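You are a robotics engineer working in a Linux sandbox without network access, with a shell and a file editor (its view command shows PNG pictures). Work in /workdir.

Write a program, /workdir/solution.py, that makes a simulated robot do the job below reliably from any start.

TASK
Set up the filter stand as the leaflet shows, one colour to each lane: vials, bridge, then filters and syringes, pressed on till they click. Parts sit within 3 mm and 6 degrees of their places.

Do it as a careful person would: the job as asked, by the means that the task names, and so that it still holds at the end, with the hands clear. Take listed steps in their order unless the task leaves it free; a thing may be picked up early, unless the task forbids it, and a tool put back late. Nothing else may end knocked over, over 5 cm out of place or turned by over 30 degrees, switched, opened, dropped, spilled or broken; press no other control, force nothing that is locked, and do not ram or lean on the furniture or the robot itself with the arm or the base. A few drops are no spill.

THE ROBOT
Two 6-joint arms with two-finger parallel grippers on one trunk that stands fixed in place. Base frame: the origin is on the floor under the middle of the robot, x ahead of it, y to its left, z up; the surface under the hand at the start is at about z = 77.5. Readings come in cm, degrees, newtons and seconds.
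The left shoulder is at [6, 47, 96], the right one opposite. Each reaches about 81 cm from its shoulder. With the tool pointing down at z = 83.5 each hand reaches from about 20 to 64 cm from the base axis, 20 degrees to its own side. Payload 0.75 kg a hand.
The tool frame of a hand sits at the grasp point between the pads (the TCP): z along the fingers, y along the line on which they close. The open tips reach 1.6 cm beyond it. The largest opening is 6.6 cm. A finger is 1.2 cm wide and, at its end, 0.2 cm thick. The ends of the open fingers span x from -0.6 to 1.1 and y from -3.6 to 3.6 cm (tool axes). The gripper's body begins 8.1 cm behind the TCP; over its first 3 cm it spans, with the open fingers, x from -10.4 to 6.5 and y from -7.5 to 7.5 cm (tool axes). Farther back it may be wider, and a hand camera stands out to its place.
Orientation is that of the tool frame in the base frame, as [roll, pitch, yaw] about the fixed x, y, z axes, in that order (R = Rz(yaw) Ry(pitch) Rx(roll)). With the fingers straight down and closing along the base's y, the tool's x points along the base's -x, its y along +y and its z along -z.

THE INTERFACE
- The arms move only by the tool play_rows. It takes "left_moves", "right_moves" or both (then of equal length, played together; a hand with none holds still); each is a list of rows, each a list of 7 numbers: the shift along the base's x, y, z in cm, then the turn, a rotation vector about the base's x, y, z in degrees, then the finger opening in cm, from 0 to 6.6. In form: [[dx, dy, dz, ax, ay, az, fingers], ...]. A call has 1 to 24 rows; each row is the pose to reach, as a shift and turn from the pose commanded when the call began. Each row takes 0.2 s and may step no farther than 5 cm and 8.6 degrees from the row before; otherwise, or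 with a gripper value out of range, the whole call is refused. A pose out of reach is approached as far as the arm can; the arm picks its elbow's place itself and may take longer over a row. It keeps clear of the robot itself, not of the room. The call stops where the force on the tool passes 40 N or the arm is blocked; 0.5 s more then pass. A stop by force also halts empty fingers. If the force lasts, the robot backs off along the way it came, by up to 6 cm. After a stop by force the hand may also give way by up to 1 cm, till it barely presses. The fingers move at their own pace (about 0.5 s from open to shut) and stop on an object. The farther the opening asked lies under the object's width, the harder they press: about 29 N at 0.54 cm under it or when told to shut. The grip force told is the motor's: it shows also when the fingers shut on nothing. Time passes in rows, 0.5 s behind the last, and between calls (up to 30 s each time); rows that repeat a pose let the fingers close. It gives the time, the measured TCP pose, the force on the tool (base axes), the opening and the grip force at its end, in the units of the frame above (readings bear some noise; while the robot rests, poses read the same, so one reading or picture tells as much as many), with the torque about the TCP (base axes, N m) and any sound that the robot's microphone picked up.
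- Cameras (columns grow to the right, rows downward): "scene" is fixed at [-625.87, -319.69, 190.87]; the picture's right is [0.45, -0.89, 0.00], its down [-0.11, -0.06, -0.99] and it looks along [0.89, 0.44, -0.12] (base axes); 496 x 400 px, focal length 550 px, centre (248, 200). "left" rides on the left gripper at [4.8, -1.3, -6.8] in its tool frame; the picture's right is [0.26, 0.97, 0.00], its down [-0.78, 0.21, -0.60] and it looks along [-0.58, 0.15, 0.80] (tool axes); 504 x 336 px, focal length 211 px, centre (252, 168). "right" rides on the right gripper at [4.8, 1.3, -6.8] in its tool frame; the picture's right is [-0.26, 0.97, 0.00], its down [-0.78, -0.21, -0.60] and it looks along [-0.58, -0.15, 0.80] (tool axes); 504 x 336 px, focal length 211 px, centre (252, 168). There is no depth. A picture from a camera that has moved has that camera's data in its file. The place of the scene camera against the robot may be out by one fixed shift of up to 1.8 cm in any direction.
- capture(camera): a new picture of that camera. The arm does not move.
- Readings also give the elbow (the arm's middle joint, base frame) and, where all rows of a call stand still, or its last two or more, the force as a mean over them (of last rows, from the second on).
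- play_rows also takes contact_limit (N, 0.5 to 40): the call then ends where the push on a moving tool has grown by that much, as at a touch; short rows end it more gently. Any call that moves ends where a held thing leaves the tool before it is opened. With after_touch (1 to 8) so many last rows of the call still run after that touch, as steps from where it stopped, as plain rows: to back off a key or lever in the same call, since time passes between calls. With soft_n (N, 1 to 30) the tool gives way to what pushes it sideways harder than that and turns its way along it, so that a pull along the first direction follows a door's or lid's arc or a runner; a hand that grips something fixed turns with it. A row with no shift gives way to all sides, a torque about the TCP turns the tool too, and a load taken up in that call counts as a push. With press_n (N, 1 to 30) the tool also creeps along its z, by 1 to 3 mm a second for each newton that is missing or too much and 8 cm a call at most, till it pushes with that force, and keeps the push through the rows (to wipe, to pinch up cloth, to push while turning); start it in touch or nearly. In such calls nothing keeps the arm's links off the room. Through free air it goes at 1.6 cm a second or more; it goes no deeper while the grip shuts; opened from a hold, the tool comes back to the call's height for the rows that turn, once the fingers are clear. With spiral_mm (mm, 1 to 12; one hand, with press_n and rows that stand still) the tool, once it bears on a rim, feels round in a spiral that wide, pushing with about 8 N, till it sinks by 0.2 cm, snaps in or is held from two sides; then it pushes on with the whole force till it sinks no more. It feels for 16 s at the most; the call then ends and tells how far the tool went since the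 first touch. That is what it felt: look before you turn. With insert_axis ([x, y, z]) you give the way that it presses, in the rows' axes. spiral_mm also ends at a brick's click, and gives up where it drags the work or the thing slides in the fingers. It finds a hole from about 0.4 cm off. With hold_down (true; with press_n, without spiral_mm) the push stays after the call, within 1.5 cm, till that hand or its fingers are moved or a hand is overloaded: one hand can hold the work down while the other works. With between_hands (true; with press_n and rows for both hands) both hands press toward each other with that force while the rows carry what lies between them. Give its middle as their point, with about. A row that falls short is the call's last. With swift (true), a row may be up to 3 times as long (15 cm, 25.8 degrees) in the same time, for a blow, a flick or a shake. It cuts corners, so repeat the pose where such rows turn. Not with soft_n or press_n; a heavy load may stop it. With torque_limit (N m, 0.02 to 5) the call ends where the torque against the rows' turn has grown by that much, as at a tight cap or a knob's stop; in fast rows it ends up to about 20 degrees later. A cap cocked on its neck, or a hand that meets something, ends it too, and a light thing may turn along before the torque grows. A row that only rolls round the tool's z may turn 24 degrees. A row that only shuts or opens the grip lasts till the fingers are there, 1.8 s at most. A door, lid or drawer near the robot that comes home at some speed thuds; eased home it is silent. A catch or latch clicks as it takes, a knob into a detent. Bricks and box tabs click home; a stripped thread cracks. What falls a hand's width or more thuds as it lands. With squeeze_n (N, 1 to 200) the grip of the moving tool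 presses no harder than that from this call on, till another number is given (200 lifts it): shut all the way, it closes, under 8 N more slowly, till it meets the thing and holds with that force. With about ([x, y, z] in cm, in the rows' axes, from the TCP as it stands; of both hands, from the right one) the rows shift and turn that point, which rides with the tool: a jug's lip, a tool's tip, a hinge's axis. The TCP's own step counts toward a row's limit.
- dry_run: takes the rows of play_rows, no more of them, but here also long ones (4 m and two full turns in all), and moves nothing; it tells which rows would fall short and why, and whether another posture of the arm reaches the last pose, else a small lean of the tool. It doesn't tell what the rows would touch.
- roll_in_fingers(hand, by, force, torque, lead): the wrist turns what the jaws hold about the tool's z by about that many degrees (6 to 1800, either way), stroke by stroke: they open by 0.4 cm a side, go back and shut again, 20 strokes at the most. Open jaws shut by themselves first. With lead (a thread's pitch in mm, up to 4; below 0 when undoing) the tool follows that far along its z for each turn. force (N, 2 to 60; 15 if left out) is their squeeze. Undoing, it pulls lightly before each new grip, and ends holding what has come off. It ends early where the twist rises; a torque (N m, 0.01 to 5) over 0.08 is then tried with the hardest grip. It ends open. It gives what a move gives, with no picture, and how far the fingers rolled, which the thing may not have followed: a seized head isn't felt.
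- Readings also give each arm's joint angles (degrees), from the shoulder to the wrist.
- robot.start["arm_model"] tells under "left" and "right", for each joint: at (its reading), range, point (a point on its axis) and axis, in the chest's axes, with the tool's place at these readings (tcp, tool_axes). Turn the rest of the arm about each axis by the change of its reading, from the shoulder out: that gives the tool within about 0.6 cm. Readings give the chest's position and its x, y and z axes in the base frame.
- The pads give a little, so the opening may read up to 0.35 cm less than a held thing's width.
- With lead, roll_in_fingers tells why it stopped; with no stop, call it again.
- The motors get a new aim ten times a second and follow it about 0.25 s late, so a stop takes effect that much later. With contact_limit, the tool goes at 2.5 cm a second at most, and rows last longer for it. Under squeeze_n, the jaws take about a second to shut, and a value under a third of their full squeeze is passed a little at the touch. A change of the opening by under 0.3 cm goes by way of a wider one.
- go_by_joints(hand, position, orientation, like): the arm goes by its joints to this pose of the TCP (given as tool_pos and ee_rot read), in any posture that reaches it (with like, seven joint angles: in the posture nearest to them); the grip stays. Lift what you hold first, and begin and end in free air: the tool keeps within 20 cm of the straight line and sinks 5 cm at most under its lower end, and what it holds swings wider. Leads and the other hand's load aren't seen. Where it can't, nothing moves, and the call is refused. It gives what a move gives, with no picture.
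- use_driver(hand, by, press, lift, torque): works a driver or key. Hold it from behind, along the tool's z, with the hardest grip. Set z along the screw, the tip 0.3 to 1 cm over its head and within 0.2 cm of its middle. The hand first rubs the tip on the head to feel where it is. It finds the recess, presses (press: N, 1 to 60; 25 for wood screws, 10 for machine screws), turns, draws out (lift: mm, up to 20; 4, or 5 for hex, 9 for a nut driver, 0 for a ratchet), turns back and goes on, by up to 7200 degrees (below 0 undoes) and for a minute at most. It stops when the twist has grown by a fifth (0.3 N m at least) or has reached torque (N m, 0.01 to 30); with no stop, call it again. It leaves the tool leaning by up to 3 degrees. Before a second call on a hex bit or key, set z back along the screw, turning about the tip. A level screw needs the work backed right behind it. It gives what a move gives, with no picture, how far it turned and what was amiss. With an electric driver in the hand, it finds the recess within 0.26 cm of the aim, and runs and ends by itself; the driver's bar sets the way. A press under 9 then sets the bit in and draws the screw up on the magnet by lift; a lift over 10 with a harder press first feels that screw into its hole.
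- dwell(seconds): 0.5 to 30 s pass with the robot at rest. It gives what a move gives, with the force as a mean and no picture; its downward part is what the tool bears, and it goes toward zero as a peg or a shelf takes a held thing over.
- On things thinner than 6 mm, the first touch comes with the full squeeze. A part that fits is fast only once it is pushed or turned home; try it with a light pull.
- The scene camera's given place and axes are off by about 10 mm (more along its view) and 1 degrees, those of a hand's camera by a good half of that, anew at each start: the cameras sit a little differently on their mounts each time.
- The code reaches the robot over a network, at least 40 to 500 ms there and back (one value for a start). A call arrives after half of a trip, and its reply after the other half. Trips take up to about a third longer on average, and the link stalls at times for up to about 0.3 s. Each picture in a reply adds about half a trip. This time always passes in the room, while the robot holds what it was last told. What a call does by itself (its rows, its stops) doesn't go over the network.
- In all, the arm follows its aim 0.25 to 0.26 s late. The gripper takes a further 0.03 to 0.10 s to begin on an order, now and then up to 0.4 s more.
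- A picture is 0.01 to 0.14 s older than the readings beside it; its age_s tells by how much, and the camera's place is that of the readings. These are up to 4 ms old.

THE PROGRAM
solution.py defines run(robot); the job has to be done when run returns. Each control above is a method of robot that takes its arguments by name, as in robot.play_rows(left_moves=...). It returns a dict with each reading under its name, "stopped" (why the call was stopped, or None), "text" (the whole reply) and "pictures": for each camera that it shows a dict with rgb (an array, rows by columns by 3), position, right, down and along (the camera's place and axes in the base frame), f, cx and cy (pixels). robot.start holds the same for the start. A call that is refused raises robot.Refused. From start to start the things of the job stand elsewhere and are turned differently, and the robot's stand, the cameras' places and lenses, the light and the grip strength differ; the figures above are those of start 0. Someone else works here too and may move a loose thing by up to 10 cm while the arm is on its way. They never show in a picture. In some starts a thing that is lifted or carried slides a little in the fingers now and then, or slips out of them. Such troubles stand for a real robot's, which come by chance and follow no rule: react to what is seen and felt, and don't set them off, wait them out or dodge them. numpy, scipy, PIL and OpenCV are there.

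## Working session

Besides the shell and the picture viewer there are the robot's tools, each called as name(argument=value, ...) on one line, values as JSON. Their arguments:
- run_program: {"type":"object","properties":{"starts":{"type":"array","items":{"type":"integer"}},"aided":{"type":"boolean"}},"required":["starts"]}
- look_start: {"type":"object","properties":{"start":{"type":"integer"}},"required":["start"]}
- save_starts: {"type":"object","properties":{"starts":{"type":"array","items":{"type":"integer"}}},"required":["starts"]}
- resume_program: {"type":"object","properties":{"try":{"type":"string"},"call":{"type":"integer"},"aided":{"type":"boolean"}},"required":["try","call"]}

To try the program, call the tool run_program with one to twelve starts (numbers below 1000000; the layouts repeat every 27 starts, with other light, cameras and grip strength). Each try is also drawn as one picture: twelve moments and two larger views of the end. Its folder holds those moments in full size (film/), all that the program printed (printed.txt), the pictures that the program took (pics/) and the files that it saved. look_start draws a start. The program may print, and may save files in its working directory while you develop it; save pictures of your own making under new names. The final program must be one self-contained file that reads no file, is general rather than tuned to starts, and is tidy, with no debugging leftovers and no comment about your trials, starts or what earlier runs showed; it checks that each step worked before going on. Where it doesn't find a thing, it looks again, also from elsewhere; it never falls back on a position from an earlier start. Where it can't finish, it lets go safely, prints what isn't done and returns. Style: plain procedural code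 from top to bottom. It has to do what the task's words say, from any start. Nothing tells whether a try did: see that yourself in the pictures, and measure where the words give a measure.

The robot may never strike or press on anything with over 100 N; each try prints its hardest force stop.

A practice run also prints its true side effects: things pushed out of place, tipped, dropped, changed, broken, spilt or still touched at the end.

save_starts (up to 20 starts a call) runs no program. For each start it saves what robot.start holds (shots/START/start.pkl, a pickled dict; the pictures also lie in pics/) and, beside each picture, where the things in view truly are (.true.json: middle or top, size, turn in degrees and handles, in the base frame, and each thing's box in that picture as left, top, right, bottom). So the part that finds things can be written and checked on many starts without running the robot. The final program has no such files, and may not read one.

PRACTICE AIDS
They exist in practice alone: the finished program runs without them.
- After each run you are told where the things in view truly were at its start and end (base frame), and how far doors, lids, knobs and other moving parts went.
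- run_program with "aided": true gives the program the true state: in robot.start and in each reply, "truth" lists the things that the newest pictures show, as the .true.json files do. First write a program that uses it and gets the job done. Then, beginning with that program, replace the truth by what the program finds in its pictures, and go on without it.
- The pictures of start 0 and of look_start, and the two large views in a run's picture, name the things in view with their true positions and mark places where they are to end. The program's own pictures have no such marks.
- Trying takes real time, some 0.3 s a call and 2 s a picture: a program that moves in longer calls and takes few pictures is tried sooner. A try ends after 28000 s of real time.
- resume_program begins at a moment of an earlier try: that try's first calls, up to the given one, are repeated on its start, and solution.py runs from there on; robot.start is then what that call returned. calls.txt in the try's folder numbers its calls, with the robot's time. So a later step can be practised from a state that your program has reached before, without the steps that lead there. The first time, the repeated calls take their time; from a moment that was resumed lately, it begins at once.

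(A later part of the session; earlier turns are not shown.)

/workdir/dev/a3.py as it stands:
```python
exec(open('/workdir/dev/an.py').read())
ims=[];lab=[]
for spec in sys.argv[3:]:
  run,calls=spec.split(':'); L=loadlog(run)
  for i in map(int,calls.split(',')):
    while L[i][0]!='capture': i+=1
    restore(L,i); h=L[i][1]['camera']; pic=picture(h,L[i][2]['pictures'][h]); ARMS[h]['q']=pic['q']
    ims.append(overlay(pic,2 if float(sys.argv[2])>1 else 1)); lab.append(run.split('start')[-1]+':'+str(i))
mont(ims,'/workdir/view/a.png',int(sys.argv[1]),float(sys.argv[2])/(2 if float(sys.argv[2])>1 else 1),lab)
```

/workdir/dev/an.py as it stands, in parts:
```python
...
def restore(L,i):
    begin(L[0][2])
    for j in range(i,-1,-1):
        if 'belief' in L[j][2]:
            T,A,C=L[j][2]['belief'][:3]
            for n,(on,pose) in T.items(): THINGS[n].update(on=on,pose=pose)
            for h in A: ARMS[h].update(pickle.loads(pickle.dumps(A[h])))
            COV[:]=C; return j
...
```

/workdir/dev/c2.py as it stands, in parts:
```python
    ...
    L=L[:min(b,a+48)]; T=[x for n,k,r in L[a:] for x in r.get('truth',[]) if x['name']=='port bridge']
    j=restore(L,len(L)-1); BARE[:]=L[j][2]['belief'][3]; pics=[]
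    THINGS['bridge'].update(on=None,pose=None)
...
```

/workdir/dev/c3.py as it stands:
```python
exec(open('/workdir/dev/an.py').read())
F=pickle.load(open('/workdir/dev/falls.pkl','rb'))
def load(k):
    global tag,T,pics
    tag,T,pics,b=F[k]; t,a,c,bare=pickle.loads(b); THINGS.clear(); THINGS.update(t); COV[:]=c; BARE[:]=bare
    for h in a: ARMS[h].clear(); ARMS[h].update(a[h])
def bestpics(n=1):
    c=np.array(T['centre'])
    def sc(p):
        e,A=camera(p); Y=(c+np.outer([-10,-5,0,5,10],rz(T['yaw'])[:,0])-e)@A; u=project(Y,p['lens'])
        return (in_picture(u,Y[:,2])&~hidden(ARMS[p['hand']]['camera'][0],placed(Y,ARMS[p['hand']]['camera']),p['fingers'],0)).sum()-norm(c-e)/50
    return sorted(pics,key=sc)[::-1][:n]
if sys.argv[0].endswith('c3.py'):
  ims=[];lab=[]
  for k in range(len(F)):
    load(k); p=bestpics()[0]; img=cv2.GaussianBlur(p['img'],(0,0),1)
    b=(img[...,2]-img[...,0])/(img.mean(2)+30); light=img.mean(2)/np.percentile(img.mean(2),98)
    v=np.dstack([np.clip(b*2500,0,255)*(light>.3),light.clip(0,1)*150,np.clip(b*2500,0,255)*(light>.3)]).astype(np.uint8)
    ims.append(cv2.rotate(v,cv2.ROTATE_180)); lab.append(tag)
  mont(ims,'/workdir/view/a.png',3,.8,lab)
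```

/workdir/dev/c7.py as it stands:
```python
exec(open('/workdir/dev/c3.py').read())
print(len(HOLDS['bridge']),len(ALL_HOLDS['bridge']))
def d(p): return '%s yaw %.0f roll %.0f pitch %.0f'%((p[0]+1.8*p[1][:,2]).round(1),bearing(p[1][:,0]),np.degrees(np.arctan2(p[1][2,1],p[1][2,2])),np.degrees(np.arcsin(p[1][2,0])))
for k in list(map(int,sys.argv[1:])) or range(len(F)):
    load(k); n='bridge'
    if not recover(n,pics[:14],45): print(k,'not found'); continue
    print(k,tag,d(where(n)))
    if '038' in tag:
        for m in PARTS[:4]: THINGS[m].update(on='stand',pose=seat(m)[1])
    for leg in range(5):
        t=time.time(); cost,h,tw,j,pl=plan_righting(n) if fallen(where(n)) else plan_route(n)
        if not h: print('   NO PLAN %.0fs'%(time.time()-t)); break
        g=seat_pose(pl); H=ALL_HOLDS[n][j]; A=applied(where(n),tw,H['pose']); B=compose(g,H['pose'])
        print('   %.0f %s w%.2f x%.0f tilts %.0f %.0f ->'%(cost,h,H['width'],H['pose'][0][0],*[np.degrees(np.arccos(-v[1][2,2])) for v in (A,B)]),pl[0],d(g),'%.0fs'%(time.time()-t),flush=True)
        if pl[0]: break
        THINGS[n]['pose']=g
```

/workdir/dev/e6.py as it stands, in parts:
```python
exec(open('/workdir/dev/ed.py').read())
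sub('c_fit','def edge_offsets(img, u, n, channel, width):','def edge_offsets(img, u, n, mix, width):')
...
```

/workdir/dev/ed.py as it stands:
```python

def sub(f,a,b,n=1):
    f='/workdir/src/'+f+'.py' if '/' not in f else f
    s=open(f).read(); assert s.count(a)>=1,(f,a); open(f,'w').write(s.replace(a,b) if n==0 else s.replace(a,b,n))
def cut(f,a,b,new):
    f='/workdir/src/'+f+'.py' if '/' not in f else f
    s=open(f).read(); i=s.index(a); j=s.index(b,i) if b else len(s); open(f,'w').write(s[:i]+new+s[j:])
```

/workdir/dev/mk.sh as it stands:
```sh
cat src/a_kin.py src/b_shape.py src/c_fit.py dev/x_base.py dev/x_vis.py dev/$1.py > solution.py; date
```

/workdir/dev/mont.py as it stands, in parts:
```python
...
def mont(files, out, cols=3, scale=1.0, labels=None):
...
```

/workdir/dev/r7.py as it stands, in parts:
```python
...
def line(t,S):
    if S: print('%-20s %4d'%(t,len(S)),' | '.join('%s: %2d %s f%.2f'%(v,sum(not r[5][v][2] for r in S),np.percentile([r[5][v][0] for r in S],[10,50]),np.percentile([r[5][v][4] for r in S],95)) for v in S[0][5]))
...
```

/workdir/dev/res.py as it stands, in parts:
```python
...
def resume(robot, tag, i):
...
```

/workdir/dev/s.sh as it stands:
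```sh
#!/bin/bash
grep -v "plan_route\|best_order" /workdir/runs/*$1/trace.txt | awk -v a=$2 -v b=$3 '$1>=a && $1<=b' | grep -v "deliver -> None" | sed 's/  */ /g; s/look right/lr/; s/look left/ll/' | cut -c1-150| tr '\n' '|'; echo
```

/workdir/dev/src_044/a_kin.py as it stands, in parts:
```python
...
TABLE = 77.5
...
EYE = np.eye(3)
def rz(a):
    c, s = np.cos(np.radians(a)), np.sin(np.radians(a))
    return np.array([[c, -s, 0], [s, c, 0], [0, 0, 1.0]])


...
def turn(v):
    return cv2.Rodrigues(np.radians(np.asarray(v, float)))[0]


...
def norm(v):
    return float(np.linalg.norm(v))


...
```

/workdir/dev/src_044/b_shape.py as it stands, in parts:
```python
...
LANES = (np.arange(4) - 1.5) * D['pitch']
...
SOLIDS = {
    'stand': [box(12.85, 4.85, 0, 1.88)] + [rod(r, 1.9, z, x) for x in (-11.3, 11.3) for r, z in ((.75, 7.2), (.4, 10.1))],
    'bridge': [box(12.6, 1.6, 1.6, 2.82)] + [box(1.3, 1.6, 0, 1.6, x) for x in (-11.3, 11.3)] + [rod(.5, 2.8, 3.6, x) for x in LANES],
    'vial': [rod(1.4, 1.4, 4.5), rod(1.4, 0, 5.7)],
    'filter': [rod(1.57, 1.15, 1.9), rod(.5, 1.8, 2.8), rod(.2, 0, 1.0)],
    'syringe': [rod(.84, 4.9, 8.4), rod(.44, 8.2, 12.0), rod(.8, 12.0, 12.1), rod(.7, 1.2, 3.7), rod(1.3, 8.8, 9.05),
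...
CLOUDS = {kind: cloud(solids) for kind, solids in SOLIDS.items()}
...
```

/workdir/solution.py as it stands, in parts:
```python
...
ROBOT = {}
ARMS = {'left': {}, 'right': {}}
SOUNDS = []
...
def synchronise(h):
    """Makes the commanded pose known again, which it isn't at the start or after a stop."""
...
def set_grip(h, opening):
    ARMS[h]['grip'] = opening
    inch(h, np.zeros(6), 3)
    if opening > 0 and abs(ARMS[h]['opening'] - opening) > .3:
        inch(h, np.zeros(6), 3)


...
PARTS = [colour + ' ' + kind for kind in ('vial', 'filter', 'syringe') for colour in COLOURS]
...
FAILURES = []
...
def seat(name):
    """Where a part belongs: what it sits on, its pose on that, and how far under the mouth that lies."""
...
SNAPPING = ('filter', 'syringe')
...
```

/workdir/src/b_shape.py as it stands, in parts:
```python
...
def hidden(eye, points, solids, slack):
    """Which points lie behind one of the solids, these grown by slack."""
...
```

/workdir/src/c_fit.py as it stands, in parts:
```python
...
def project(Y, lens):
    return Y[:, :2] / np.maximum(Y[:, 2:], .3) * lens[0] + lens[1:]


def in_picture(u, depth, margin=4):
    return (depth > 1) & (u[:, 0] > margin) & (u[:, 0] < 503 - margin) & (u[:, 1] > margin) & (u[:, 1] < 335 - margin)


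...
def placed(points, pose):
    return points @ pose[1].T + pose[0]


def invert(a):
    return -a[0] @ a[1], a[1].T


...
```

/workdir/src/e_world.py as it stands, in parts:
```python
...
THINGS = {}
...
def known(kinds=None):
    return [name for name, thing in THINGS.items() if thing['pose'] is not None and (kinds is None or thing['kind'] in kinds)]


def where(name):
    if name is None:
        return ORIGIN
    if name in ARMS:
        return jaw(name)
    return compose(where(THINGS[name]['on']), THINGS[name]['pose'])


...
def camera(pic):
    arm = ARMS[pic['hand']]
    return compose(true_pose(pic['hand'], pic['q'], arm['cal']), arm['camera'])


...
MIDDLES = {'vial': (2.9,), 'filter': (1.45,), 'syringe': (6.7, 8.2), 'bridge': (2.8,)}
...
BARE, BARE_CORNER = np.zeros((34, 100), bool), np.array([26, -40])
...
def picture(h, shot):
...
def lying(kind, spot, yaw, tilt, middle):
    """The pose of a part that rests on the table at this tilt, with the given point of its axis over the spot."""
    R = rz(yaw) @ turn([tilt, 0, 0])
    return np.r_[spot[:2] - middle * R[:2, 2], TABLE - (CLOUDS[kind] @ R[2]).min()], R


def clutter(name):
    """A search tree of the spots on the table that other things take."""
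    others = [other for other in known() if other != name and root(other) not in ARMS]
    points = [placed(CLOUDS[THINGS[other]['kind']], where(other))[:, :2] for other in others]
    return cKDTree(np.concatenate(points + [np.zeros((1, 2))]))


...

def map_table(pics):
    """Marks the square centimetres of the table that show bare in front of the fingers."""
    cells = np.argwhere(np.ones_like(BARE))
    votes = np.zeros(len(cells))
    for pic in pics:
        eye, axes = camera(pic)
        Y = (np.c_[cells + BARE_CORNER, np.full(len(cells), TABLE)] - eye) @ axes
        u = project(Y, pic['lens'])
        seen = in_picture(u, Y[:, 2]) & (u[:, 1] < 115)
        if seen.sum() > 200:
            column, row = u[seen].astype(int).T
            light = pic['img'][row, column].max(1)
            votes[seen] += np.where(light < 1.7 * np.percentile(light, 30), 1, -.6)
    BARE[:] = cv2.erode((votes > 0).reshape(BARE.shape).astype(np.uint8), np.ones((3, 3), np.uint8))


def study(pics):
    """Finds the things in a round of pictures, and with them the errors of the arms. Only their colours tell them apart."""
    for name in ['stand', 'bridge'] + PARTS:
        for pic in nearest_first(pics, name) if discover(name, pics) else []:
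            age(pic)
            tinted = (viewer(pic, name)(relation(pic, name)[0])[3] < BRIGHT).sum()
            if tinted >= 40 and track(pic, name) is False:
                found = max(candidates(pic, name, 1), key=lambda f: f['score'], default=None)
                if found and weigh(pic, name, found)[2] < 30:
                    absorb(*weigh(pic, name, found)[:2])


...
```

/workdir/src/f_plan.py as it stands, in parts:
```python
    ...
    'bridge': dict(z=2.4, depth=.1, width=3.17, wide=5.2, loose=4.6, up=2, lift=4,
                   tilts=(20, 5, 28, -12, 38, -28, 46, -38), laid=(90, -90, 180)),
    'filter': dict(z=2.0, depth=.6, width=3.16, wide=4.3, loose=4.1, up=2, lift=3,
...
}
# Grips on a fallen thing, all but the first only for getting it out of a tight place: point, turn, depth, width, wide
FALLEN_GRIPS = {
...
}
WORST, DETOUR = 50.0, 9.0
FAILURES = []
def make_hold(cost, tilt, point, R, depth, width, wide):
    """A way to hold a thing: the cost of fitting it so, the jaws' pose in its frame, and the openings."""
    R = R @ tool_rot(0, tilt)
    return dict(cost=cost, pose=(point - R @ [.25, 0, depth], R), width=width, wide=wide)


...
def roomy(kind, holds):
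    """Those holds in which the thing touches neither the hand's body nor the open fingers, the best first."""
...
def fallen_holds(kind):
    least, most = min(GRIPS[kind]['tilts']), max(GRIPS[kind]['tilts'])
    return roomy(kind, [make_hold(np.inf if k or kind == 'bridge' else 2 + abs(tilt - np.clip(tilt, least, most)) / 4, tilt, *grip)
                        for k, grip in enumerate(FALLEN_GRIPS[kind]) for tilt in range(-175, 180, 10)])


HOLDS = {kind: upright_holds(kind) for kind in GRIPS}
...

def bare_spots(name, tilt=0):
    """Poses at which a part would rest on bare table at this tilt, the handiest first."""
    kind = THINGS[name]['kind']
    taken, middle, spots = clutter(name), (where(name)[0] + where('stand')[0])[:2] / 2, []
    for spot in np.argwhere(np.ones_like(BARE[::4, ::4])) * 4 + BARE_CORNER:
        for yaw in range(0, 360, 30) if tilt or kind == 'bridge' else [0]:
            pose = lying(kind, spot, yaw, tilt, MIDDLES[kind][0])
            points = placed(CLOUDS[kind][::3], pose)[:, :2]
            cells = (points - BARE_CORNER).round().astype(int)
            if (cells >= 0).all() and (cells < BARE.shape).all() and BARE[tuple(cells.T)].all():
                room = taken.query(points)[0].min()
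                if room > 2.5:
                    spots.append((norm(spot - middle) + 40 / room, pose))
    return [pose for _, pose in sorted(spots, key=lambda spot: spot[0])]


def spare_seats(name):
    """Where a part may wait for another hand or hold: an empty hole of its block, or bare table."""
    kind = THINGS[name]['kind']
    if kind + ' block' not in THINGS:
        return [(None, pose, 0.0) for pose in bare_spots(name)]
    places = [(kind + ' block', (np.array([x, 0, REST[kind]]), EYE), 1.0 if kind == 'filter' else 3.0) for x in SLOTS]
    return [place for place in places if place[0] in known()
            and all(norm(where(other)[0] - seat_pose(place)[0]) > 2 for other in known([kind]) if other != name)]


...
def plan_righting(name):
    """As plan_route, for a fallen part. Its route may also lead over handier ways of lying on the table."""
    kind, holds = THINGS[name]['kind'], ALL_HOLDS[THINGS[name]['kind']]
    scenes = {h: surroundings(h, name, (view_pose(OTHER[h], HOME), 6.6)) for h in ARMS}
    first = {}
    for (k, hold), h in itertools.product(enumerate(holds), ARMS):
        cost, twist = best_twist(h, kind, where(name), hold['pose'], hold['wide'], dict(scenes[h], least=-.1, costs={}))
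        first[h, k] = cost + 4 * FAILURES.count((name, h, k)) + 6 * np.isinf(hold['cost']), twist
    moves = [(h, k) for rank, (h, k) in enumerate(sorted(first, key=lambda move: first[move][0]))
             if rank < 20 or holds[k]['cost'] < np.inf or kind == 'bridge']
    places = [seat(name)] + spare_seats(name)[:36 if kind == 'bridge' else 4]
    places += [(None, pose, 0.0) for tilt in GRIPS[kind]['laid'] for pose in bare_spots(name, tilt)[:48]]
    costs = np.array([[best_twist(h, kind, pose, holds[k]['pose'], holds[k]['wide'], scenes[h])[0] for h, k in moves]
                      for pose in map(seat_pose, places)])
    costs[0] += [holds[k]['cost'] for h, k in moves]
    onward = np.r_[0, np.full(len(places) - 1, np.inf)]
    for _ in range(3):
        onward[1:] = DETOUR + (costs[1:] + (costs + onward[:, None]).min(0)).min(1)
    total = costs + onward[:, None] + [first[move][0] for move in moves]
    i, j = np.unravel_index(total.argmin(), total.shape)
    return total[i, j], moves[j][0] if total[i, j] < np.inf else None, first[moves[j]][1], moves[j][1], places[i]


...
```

```bash
cd /workdir && cat > dev/c8.py <<'E'
exec(open('/workdir/dev/c3.py').read())
ims=[];lab=[]
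for k in range(len(F)):
    load(k); im=np.zeros((50,110,3),np.uint8); im[8:42,5:105]=np.where(BARE[...,None],200,60); im=cv2.resize(im,None,fx=4,fy=4,interpolation=0)
    for n in known():
        for p in placed(CLOUDS[THINGS[n]['kind']],where(n)): cv2.circle(im,(int((p[1]+45.5)*4),int((p[0]-17.5)*4)),1,(255,0,0),-1)
    c=np.array(T['centre']); a,b=[c+s*12.6*rz(T['yaw'])[:,0] for s in(-1,1)]; cv2.line(im,*[(int((p[1]+45.5)*4),int((p[0]-17.5)*4)) for p in (a,b)],(0,0,255),3)
    THINGS['bridge']['pose']=(c,EYE)
    ims.append(cv2.rotate(im,cv2.ROTATE_180)); lab.append(tag+' %d'%len(bare_spots('bridge',90)))
mont(ims,'/workdir/view/a.png',3,1,lab)
E
python3 dev/c8.py
```

```text
(no output)
```

View /workdir/view/a.png

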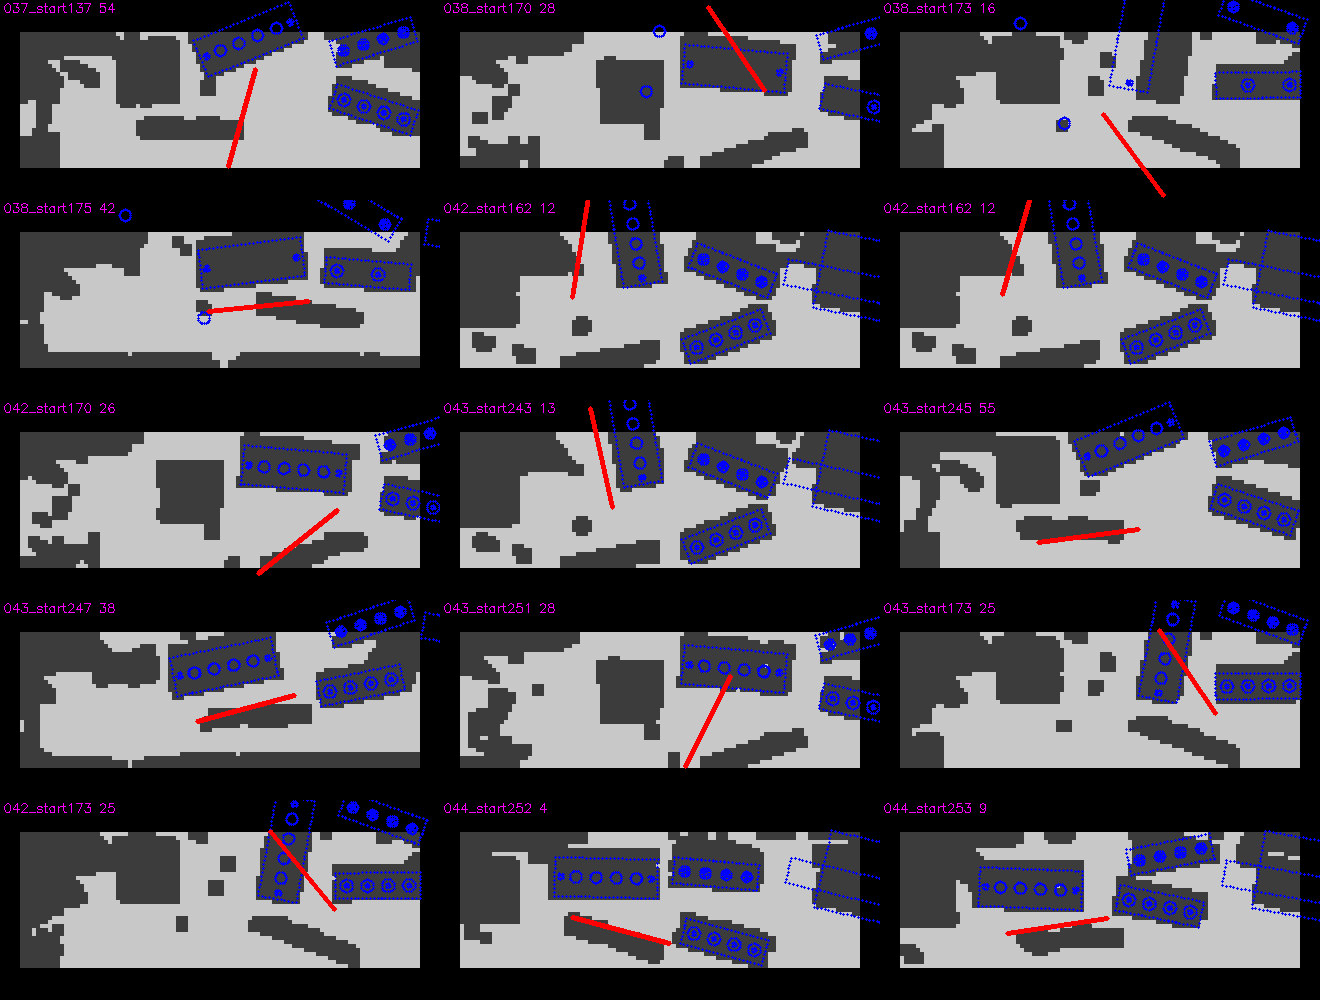

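```bash
cd /workdir && python3 - <<'E'
exec(open('/workdir/dev/ed.py').read())
cut('e_world',"def map_table(pics):","def study(",'''def map_table(pics):
    """Marks the square centimetres of the table that are bare but for the things of the job."""
    cells = np.c_[np.argwhere(np.ones_like(BARE)) + BARE_CORNER, np.full(BARE.size, TABLE)]
    votes = np.zeros(len(cells))
    for pic in pics:
        eye, axes = camera(pic)
        Y = (cells - eye) @ axes
        u = project(Y, pic['lens'])
        seen = in_picture(u, Y[:, 2]) & (u[:, 1] < 115)
        if seen.sum() > 200:
            column, row = u[seen].astype(int).T
            light = pic['img'][row, column].max(1)
            vote = np.where(light < 1.7 * np.percentile(light, 30), 1, -.6)
            for name in known(['bridge', 'vial']):
                back = invert(where(name))
                vote[hidden(placed(eye, back), placed(cells[seen], back), SOLIDS[THINGS[name]['kind']], .7)] = .01
            votes[seen] += vote
    BARE[:] = cv2.erode((votes > 0).reshape(BARE.shape).astype(np.uint8), np.ones((3, 3), np.uint8))


''')
cut('f_plan',"def bare_spots(","def spare_seats(",'''def bare_spots(name, tilt=0):
    """Unlike poses at which a part would rest on bare table at this tilt, the handiest first."""
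    kind = THINGS[name]['kind']
    taken, middle, spots = clutter(name), (where(name)[0] + where('stand')[0])[:2] / 2, []
    for yaw in range(0, 360, 20) if tilt or kind == 'bridge' else [0]:
        options = []
        for spot in np.argwhere(BARE[::2, ::2]) * 2 + BARE_CORNER:
            pose = lying(kind, spot, yaw, tilt, MIDDLES[kind][0])
            points = placed(CLOUDS[kind][::3], pose)[:, :2]
            cells = (points - BARE_CORNER).round().astype(int)
            if (cells >= 0).all() and (cells < BARE.shape).all() and BARE[tuple(cells.T)].all():
                room = taken.query(points)[0].min()
                options += [(norm(spot - middle) + 60 / room, pose)] if room > 2.5 else []
        while options:
            spots.append(min(options, key=lambda option: option[0]))
            options = [option for option in options if norm(option[1][0] - spots[-1][1][0]) > (7 if kind == 'bridge' else 3.9)]
    return [pose for _, pose in sorted(spots, key=lambda spot: spot[0])]


''')
sub('/workdir/dev/c2.py',"    j=restore(L,len(L)-1); BARE[:]=L[j][2]['belief'][3]; pics=[]","""    j=min(i for i in range(len(L)) if 'belief' in L[i][2]); restore(L,j); map_table([picture(k['camera'],r['pictures'][k['camera']]) for n,k,r in L[:j+1] if n=='capture'])
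    j=restore(L,len(L)-1); pics=[]""")
E
python3 dev/c2.py >/dev/null && python3 dev/c8.py; python3 -m cProfile -s tottime dev/c7.py 13 | head -30
```

```text
94 464
13 044_start252 [34.9 19.3 79.1] yaw 75 roll 90 pitch 0
   25 left w1.15 x-0 tilts 5 5 -> None [38.3 39.1 79.1] yaw -160 roll 90 pitch 0 117s
   16 left w0.85 x-2 tilts 45 45 -> None [30.  46.  79.3] yaw -80 roll 0 pitch 0 127s
   0 left w3.17 x-0 tilts 20 20 -> stand [48.  23.  86.4] yaw -91 roll 0 pitch 0 0s
         120736327 function calls (120714429 primitive calls) in 251.680 seconds

   Ordered by: internal time

   ncalls  tottime  percall  cumtime  percall filename:lineno(function)
  6290746   61.383    0.000   61.383    0.000 {method 'reduce' of 'numpy.ufunc' objects}
   151800   28.550    0.000  104.802    0.001 f_plan.py:56(gaps)
  1032680   19.717    0.000   43.052    0.000 a_kin.py:80(joints)
  1032982   15.245    0.000   42.179    0.000 a_kin.py:58(chain)
  4202942   12.602    0.000   16.507    0.000 a_kin.py:19(rz)
 16963019   12.308    0.000   12.308    0.000 {built-in method numpy.array}
  4132772   12.259    0.000   16.048    0.000 a_kin.py:24(ry)
   880874    8.164    0.000   87.624    0.000 f_plan.py:72(strain)
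   821014    6.840    0.000   11.494    0.000 function_base.py:26(linspace)
    68401    6.127    0.000   13.952    0.000 b_shape.py:17(hull)
  3098226    5.609    0.000    5.609    0.000 a_kin.py:45(bearing)
   881025    5.183    0.000   41.040    0.000 a_kin.py:95(loads)
   525707    4.843    0.000    6.744    0.000 _index_tricks_impl.py:344(__getitem__)
  2235921    3.858    0.000    3.858    0.000 _methods.py:98(_clip)
   231078    3.612    0.000  241.383    0.001 f_plan.py:163(best_twist)
     1260    3.542    0.003    3.542    0.003 {filter2D}
  1038962    3.054    0.000    3.054    0.000 f_plan.py:26(backed)
  1159323    2.692    0.000    2.692    0.000 c_fit.py:70(compose)
   913724    1.926    0.000    3.385    0.000 _linalg.py:2623(norm)
  2235571    1.766    0.000    8.504    0.000 fromnumeric.py:2241(clip)
```

View /workdir/view/a.png

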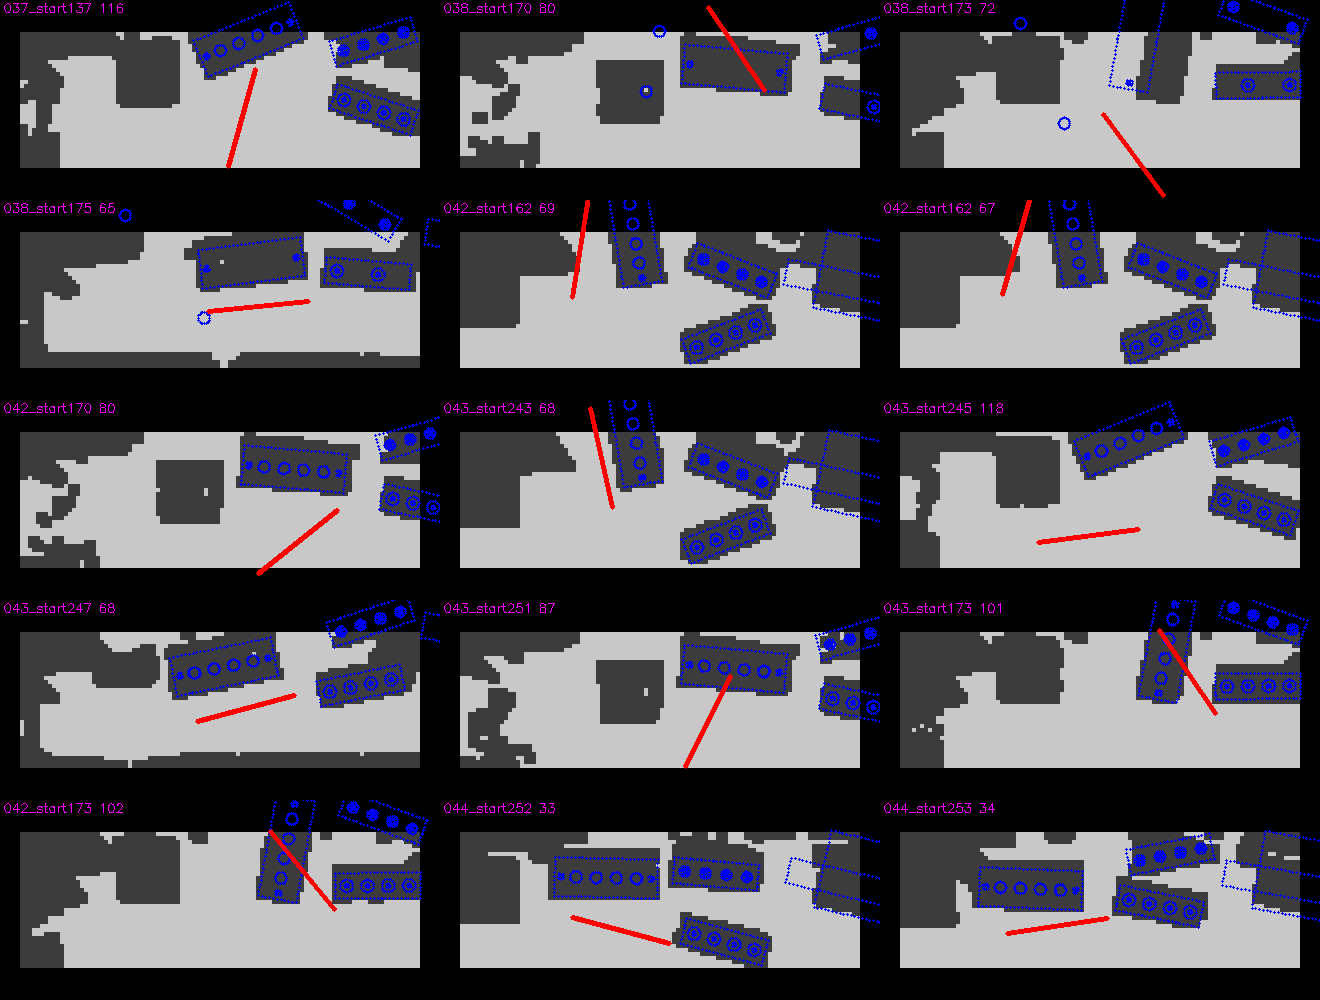

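```bash
cd /workdir && python3 - <<'E'
exec(open('/workdir/dev/ed.py').read())
sub('f_plan',"laid=(90, -90, 180)),","laid=(90, -90)),")
cut('f_plan',"# Grips on a fallen thing","WORST, DETOUR",'''# Grips on a fallen thing: the cost of fitting it so (infinite if it's only for moving it), point, turn, depth, width, wide
FALLEN_GRIPS = {
    'vial': [(2, [0, 0, 3.9], EYE, .75, 2.5, 4.6), (np.inf, [0, 0, 1.6], EYE, .75, 2.6, 3.8),
             (np.inf, [0, 0, 2.9], turn([90, 0, 0]), .75, 5.5, 6.6)],
    'bridge': [(30, [x, 0, 3.57], rz(az), 1.0, .85, 2.8) for x in LANES[1:3] for az in (-90, 90)]
    + [(np.inf, [x, 0, .55], rz(az), .75, 2.55, 4.0) for x in (-11.3, 11.3) for az in (-90, 90)]
    + [(np.inf, [x, 0, 2.2], turn([roll, 0, 0]), .8, 1.15, 3.0) for x in (0, -5, 5) for roll in (-90, 90)],
    'filter': [(2, [0, 0, 1.45], EYE, .8, 3.16, 4.3), (np.inf, [0, 0, 2.4], EYE, 1.2, .85, 2.2)],
    'syringe': [(2, [0, 0, 5.9], EYE, 1.0, 1.54, 3.4), (np.inf, [0, 0, 2.5], EYE, 1.0, 1.54, 2.7),
                (np.inf, [0, 0, 10.5], EYE, 1.1, .9, 2.2)],
}
''')
sub('f_plan','''    return roomy(kind, [make_hold(np.inf if k or kind == 'bridge' else 2 + abs(tilt - np.clip(tilt, least, most)) / 4, tilt, *grip)
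                        for k, grip in enumerate(FALLEN_GRIPS[kind]) for tilt in range(-175, 180, 10)])''',
'''    return roomy(kind, [make_hold(cost + abs(tilt - np.clip(tilt, least, most)) / 4, tilt, *grip)
                        for cost, *grip in FALLEN_GRIPS[kind] for tilt in range(-175, 180, 10)])''')
sub('f_plan','''             if rank < 20 or holds[k]['cost'] < np.inf or kind == 'bridge']''','''             if rank < 40 or k < 30 or len(HOLDS[kind]) <= k and holds[k]['cost'] < np.inf]''')
sub('f_plan',"bare_spots(name, tilt)[:48]]","bare_spots(name, tilt)[:54]]")
E
(timeout 560 python3 dev/c7.py 13 8 9 14 0 6 > /tmp/k1.txt 2>&1 & timeout 560 python3 dev/c7.py 5 10 11 1 3 2 > /tmp/k2.txt 2>&1; wait); cat /tmp/k1.txt /tmp/k2.txt
```

```text
94 330
13 044_start252 [34.9 19.3 79.1] yaw 75 roll 90 pitch 0
   20 left w0.85 x2 tilts 15 15 -> None [38.3 39.1 79.1] yaw -160 roll 90 pitch 0 50s
   10 left w0.85 x-2 tilts 45 45 -> None [30.  46.  79.3] yaw -80 roll 0 pitch 0 27s
   0 left w3.17 x-0 tilts 20 20 -> stand [48.  23.  86.4] yaw -91 roll 0 pitch 0 0s
8 043_start245 [33.3 12.5 79.3] yaw 97 roll -180 pitch 0
   31 left w2.55 x11 tilts 45 45 -> None [35.1 -7.5 79.1] yaw 60 roll 90 pitch 0 49s
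   13 right w0.85 x2 tilts 45 45 -> None [32.  -4.  79.3] yaw -100 roll 0 pitch 0 45s
   3 left w3.17 x-3 tilts 28 28 -> stand [57.6  2.2 86.4] yaw -68 roll 0 pitch 0 0s
9 043_start247 [40.1  3.5 79.2] yaw 105 roll 144 pitch -0
   26 left w2.55 x11 tilts 19 35 -> None [39.4 38.8 79.1] yaw 40 roll 90 pitch 0 45s
   10 left w0.85 x2 tilts 35 55 -> None [38.   2.  79.3] yaw 120 roll 0 pitch 0 46s
   0 left w3.17 x-0 tilts 20 20 -> stand [50.8  8.5 86.4] yaw 101 roll 0 pitch 0 0s
14 044_start253 [35.5 20.4 79.2] yaw 99 roll 145 pitch 0
   35 left w2.55 x11 tilts 30 25 -> None [31.   7.8 79.1] yaw 100 roll 90 pitch 0 33s
   11 left w0.85 x-2 tilts 35 55 -> None [30.   4.  79.3] yaw -80 roll 0 pitch 0 38s
   0 left w3.17 x0 tilts 20 20 -> stand [45.3 26.8 86.4] yaw -92 roll -0 pitch -0 0s
0 037_start137 [37.8  4.2 79.1] yaw 165 roll -90 pitch -0
   14 right w0.85 x-2 tilts 35 55 -> None [40.   4.  79.3] yaw -80 roll 0 pitch 0 46s
   3 left w3.17 x-3 tilts 28 28 -> stand [57.6  2.4 86.4] yaw -68 roll 0 pitch 0 0s
6 042_start170 [ 31.5 -10.   79.2] yaw 129 roll -90 pitch 0
   16 right w0.85 x2 tilts 25 65 -> None [38.  -4.  79.3] yaw -80 roll 0 pitch 0 51s
   0 right w3.17 x-0 tilts 20 20 -> stand [50.2 -9.  86.4] yaw -95 roll 0 pitch -0 0s
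94 330
5 042_start162 [55.5 30.6 79.3] yaw 165 roll -144 pitch -0
   25 left w2.55 x11 tilts 39 15 -> None [35.1 23.5 79.1] yaw -60 roll -90 pitch 0 58s
   10 left w0.85 x2 tilts 45 45 -> None [34.  30.  79.3] yaw 80 roll 0 pitch 0 39s
   0 left w3.17 x0 tilts 20 20 -> stand [59.1 15.9 86.4] yaw 10 roll 0 pitch 0 0s
10 043_start251 [36.8 -2.7 79.8] yaw 153 roll 179 pitch -3
   27 left w2.55 x11 tilts 44 45 -> None [42.  29.  79.1] yaw 0 roll 90 pitch 0 50s
   11 left w0.85 x-2 tilts 45 45 -> None [34.  12.  79.3] yaw -80 roll 0 pitch 0 36s
   1 right w3.17 x-0 tilts 28 28 -> stand [50.3 -9.  86.4] yaw -95 roll 0 pitch -0 0s
11 043_start173 [ 49.5 -12.6  80.9] yaw 34 roll 149 pitch 8
   30 right w2.55 x-11 tilts 26 35 -> None [39.4 17.2 79.1] yaw 140 roll 90 pitch 0 43s
   12 left w0.85 x2 tilts 45 45 -> None [40.   6.  79.3] yaw 0 roll 0 pitch 0 43s
   2 right w3.17 x-3 tilts 28 28 -> stand [55.2 -7.2 86.4] yaw -11 roll 0 pitch 0 0s
1 038_start170 [ 54.9 -10.2  80.8] yaw 33 roll 180 pitch -11
   36 left w2.55 x-11 tilts 56 35 -> None [42.  29.  79.1] yaw 180 roll -90 pitch 0 44s
   12 left w0.85 x2 tilts 55 35 -> None [30.  -2.  79.3] yaw 100 roll 0 pitch 0 40s
   0 right w3.17 x-0 tilts 20 20 -> stand [50.3 -9.2 86.4] yaw -95 roll 0 pitch -0 0s
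3 038_start175 [41.1 -0.2 79.1] yaw 96 roll 90 pitch 0
   26 left w1.15 x5 tilts 5 5 -> None [35.  23.8 79.1] yaw 100 roll 90 pitch 0 45s
   11 left w0.85 x-2 tilts 45 45 -> None [34.  30.  79.3] yaw -100 roll 0 pitch 0 41s
   2 left w3.17 x-0 tilts 28 28 -> stand [51.7  1.6 86.4] yaw 97 roll -0 pitch -0 0s
2 038_start173 [29.   0.9 78.9] yaw 37 roll 90 pitch 0
   16 right w0.85 x-2 tilts 45 45 -> None [ 32.  -12.   79.3] yaw -100 roll 0 pitch 0 43s
   4 left w3.17 x-3 tilts 38 38 -> stand [57.8  0.1 86.4] yaw -10 roll 0 pitch 0 0s
```

```bash
cd /workdir; cat dev/res.py mk.sh; ls runs | tail -5; ls runs | grep -E "043_start24[57]|044_start25[23]"
```

```text
import pickle
def resume(robot, tag, i):
    L = pickle.load(open('/workdir/runs/%s/log.pkl' % tag, 'rb'))
    ROBOT['it'] = robot; begin(L[0][2])
    j = max(j for j in range(i + 1) if 'belief' in L[j][2]); T, A, C = L[j][2]['belief'][:3]
    for n, (on, pose) in T.items(): THINGS[n].update(on=on, pose=pose)
    for h in A: ARMS[h].update(A[h])
    COV[:] = C
    if len(L[j][2]['belief']) > 3: BARE[:] = L[j][2]['belief'][3]
    for n, kw, r in L[j + 1:i + 1]:
        for h in ARMS:
            if h + '_moves' in kw:
                w = np.array(kw[h + '_moves'][-1]); p, R = chain(h, ARMS[h]['command'])[:2]
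                ARMS[h].update(command=joints(h, p + w[:3], turn(w[3:6]) @ R), grip=w[6], lead=np.zeros(6))
    for h in ARMS:
        k = max(k for k in range(i + 1) if L[k][0] == 'capture' and L[k][1]['camera'] == h)
        ARMS[h]['picture'] = picture(h, L[k][2]['pictures'][h])
    note(robot.start if 'left_tool_pos' in robot.start else L[i - 1][2])
    say('resumed', tag, i, 'pos diff', [norm(read_pose(L[i][2], h)[0] - chain(h, ARMS[h]['q'])[0]) for h in ARMS if L[i][0] != 'capture'])
#!/bin/sh
cd /workdir; cat src/*.py > solution.py; [ "$1" = final ] || cat dev/tail.py >> solution.py; python3 -c "compile(open('solution.py').read(),'s','exec')"
044_start259
044_start260
044_start261
044_start262
044_start263
043_start245
043_start247
044_start252
044_start253
```

```bash
cd /workdir && dev/s.sh 043_start245 136 150; dev/s.sh 043_start247 130 142; cat > dev/rs.sh <<'E'
#!/bin/bash
# rs.sh TAG CALL [lost names]
cd /workdir
(cat src/*.py dev/res.py; cat <<P
_begin = begin
def _resumed():
    global begin
    begin = _begin
    L = pickle.load(open('/workdir/runs/$1/log.pkl', 'rb')); j = min(i for i in range(len(L)) if 'belief' in L[i][2])
    resume(ROBOT['it'], '$1', j); map_table([picture(k['camera'], r['pictures'][k['camera']]) for n, k, r in L[:j + 1] if n == 'capture']); bare = BARE.copy()
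    resume(ROBOT['it'], '$1', $2); BARE[:] = bare
    for n in [$3]: THINGS[n].update(on=None, pose=None)
    for h in ARMS:
        ARMS[h].update(command=ARMS[h]['q'].copy(), exact=False, grip=max(4, ARMS[h]['opening'])); synchronise(h); set_grip(h, ARMS[h]['grip'])
    SOUNDS[:] = ['snap'] * len([n for n in known(SNAPPING) if THINGS[n]['on'] == seat(n)[0]])
    if ${4:-0}:
        for n in PARTS[4:]: FAILURES.extend([(n, None, None)] * 5)
survey = _resumed
begin = lambda start: None
P
cat dev/tail.py) > solution.py
E
chmod +x dev/rs.sh; dev/rs.sh 043_start245 146 "'bridge'" 1; sed -n 140,150p runs/043_start245/calls.txt | cut -c1-120
```

```text
136 ll bridge -> b rv|138 ll bridge -> b|143 take -> True|143 fit_part left bridge|144 !! play_rows stopped in row 10 (left hand): the held thing left the tool; the commanded pose is now the measured one None |144 DROP bridge [35.75 13.92 90.78]|146 travel FAILED left [49.92 2.63 92.12]|149 ll stand -> s b! yv gv bv rf gf fb|150 fit_part -> False|150 put_away left bridge|150 lay_down left bridge -> None|
130 ll bridge -> s b rv rf yf gf bf rs ys fb sb|135 take -> True|135 fit_part left bridge|136 DROP bridge [50.72 5.92 91.18]|138 travel FAILED left [57.12 12.62 92.59]|140 ll stand -> s b! rv yv gv gf fb|141 fit_part -> False|141 put_away left bridge|141 lay_down left bridge -> None|
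140 247.4 s play_rows
141 248.5 s play_rows
142 250.0 s play_rows
143 251.9 s play_rows
144 254.9 s play_rows
145 256.8 s play_rows
146 258.5 s play_rows
147 259.6 s go_by_joints
148 265.2 s play_rows
149 270.1 s play_rows
150 270.3 s capture
```

resume_program(try="043_start245", call=146, aided=true)

```text
start 245: the program ran to its end; ended at 691 s after 175 calls; force stops 0; side effects: none; picture: runs/045_start245/film.png
truly, at the start (base frame, cm): filter stand middle [57.7, 2.1, 82.5], turned -68.0 degrees; port bridge middle [34.5, 16.3, 79.3], turned 90.0 degrees; collecting vial middle [45.2, 12.2, 80.3], turned 6.0 degrees; collecting vial middle [46.9, 40.3, 80.3], turned -107.0 degrees; collecting vial middle [65.5, 31.7, 80.3], turned 91.0 degrees; collecting vial middle [64.9, 19.7, 80.3], turned 113.0 degrees; disc filter middle [41.0, -26.7, 79.9], turned -108.0 degrees; sample syringe middle [59.4, -36.5, 84.4], turned -73.0 degrees; disc filter middle [37.7, -36.5, 79.9], turned -108.0 degrees; sample syringe middle [57.9, -31.5, 84.4], turned -73.0 degrees; disc filter middle [42.6, -21.7, 79.9], turned -108.0 degrees; sample syringe middle [54.9, -21.6, 84.4], turned -73.0 degrees; disc filter middle [39.4, -31.6, 79.9], turned -108.0 degrees; sample syringe middle [56.4, -26.5, 84.4], turned -73.0 degrees; filter block middle [40.2, -29.1, 78.5], turned -108.0 degrees; vial tray middle [49.0, 27.0, 78.1], turned -90.0 degrees
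truly, at the end (base frame, cm): filter stand middle [57.7, 2.1, 82.5], turned -68.0 degrees; port bridge middle [57.8, 2.1, 86.4], turned -68.0 degrees; collecting vial middle [58.7, -0.2, 81.0], turned 19.0 degrees; collecting vial middle [60.5, -4.8, 81.0], turned 150.0 degrees; disc filter middle [41.0, -26.7, 79.9], turned -108.0 degrees; disc filter middle [37.7, -36.5, 79.9], turned -108.0 degrees; disc filter middle [42.6, -21.7, 79.9], turned -108.0 degrees; sample syringe middle [54.9, -21.6, 84.4], turned -73.0 degrees; disc filter middle [39.4, -31.6, 79.9], turned -108.0 degrees; filter block middle [40.2, -29.1, 78.5], turned -108.0 degrees; vial tray middle [49.0, 27.0, 78.1], turned -90.0 degrees
Not fitted: red filter, yellow filter, green filter, blue filter, red syringe, yellow syringe, green syringe, blue syringe
calls 176 cpu 224 heard []
```

```bash
cd /workdir && dev/s.sh 045_start245 0 200 | sed 's/l[lr] bridge -> [a-z! ]*|//g'; cat > dev/c9.py <<'E'
import pickle,glob,sys
L=pickle.load(open(glob.glob('/workdir/runs/'+sys.argv[1]+'*')[0]+'/log.pkl','rb')); last=None; out=[]
for i,(n,kw,r) in enumerate(L):
    for x in r.get('truth',[]):
        if x['name']=='port bridge':
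            s='%s z%s t%d'%(x['centre'][:2],x['foot_top_z'],x['tilt'])
            if s!=last and n!='capture': out.append('%d %s op %.2f/%.2f'%(i,s,r['left_opening'],r['right_opening'])); last=s
print('\n'.join(out[int(sys.argv[2]):int(sys.argv[3])]))
E
python3 dev/c9.py 045_start245 0 30
```

```text
 0 survey| 0 resumed 043_start245 32 pos diff []| 0 resumed 043_start245 146 pos diff [0.014142135623744466, 0.019999999999992468]| 4 survey -> | 4 search bridge| 5  7  9  11  13  15  17  18 put bridge [33.38 12.6 81.08] was None| 18 search -> True| 18 deliver bridge| 18 plan left bridge at [33.35 12.53 81.12] tilt 45 az 7| 18 take left bridge| 19  21  23  26 take -> True| 26 fit_part left bridge| 29  32  35  38  41  44  45 fit_part -> False| 45 put_away left bridge| 45 lay_down left bridge| 45 travel FAILED left [44. -2. 86.11]| 45 travel FAILED left [44. -2. 86.11]| 50 lay_down -> None| 50 put_away -> None| 50 search bridge| 51  53  55  57  59  61  63  65  67  69  71  73  75  77  78 put bridge [32.87 -6.77 80.48] was None| 78 search -> True| 78 deliver bridge| 78 plan right bridge at [32.84 -6.71 80.65] tilt 39 az -53| 78 take right bridge| 79  81  83  87 take -> True| 87 fit_part right bridge| 90  91 fit_part -> False| 91 put_away right bridge| 91 lay_down right bridge -> None| 95 put_away -> None| 95 search bridge| 97  99 101 103 105 107 109 110 put bridge [51.61 -9.8 79.44] was None|110 search -> True|110 deliver bridge|110 plan left bridge at [ 51.94 -10.23 79.1 ] tilt 35 az -42|110 take left bridge|111 113 115 122 take -> True|122 fit_part left bridge|124 125 set_down left bridge 0.0 -> True|127 put bridge [ 29.3 -11.38 78.99] was [ 29.17 -11.32 78.98]|128 fit_part -> True|128 129 deliver bridge|130 plan right bridge at [ 29.27 -11.36 79.09] tilt 45 az 170|130 take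 right bridge|132 134 136 139 take -> True|139 fit_part right bridge|142 144 145 set_down right bridge 0.0 -> True|147 put bridge [32.05 -4.14 77.5 ] was [31.99 -4.21 77.44]|148 fit_part -> True|148 149 deliver bridge|150 plan left bridge at [32.07 -4.17 77.5 ] tilt 28 az -100|150 take left bridge|151 153 155 159 take -> True|159 fit_part left bridge|160 ll stand -> s b yv rf gf bf fb|163 164 set_down left bridge 3.0|164 lower left bridge 0.35 -> True|171 set_down -> True|173 fit_part -> True|173 
0 [33.5, 12.4] z[77.5, 81.1] t180 op 0.00/6.60
26 [33.6, 12.6] z[80.6, 84.7] t179 op 2.57/6.60
27 [42.6, -4.0] z[84.9, 88.7] t87 op 2.57/6.60
28 [35.2, -7.8] z[79.4, 82.6] t89 op 2.57/6.60
29 [35.3, -7.9] z[78.2, 81.5] t89 op 2.57/6.60
31 [35.3, -7.7] z[79.0, 82.3] t90 op 2.57/6.60
32 [35.4, -7.8] z[78.0, 81.3] t90 op 2.57/6.60
34 [35.4, -7.8] z[78.9, 82.1] t91 op 2.57/6.60
35 [35.4, -7.9] z[78.0, 81.3] t90 op 2.57/6.60
37 [35.2, -7.8] z[78.9, 82.2] t91 op 2.57/6.60
38 [35.4, -7.8] z[78.1, 81.3] t90 op 2.57/6.60
40 [35.4, -7.8] z[78.9, 82.2] t91 op 2.57/6.60
41 [35.4, -7.9] z[78.0, 81.3] t90 op 2.57/6.60
43 [35.3, -7.8] z[78.9, 82.2] t90 op 2.57/6.60
44 [35.4, -7.8] z[78.0, 81.3] t90 op 2.57/6.60
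46 [37.1, -8.8] z[89.9, 96.5] t123 op 2.57/6.60
47 [33.7, -7.7] z[82.0, 86.9] t135 op 2.57/6.60
48 [33.5, -7.5] z[76.9, 81.8] t135 op 2.57/6.60
49 [33.6, -7.6] z[76.8, 81.6] t144 op 4.59/6.60
86 [33.6, -7.8] z[76.9, 81.7] t145 op 4.59/2.57
87 [33.6, -8.0] z[80.4, 85.3] t145 op 4.59/2.57
88 [31.1, -11.5] z[79.0, 82.7] t91 op 4.59/2.57
89 [31.1, -11.6] z[79.0, 82.6] t91 op 4.59/2.57
90 [31.2, -11.7] z[77.8, 81.4] t91 op 4.59/2.57
92 [53.4, -8.9] z[82.7, 87.0] t106 op 4.59/2.57
93 [53.2, -8.8] z[77.6, 81.9] t107 op 4.59/2.57
94 [53.3, -9.0] z[77.5, 80.7] t90 op 4.59/4.55
122 [53.1, -8.8] z[80.6, 84.0] t90 op 1.16/4.55
123 [31.1, -12.1] z[79.2, 82.6] t89 op 1.16/4.55
124 [31.2, -11.9] z[77.9, 81.3] t90 op 1.16/4.55
```

```bash
cd /workdir && cat dev/q7.py; python3 - <<'E'
import pickle
L=pickle.load(open('/workdir/runs/045_start245/log.pkl','rb'))
L0=pickle.load(open('/workdir/runs/043_start245/log.pkl','rb'))
L[0]=L0[0]; pickle.dump(L,open('/workdir/runs/045_start245/log.pkl','wb'))
E
python3 dev/a3.py 2 1.4 045_start245:24,29,90,124
```

```text
exec(open('/workdir/dev/an.py').read())
L=loadlog(sys.argv[1]); name=sys.argv[2]
for i in map(int,sys.argv[3].split(',')):
    restore(L,i); h=L[i][1]['camera']; pic=picture(h,L[i][2]['pictures'][h]); ARMS[h]['q']=pic['q']
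    rel,H=relation(pic,name); cov=H@COV@H.T+np.diag(SHAPE_SIGMA**2); ea=viewer(pic,name); edges=ea(rel)
    J=edge_slopes(edges,rel,pic['lens'])[2]; blur=np.sqrt(np.einsum('ni,ij,nj->n',J,cov,J).max()); w=np.clip(2.5*blur+1.5,3,pic['lens'][0]/norm(rel[0])+3)
    f=fit(pic,ea,rel,cov,w)
    print(i,'n',len(edges[0]),'w %.1f'%w,{k:round(float(f[k]),2) for k in ('count','share','tinted','match')},'surprise %.1f'%weigh(pic,name,f)[2],pose_gap(rel,f['rel']),'sd',np.sqrt(np.diag(cov)))
```

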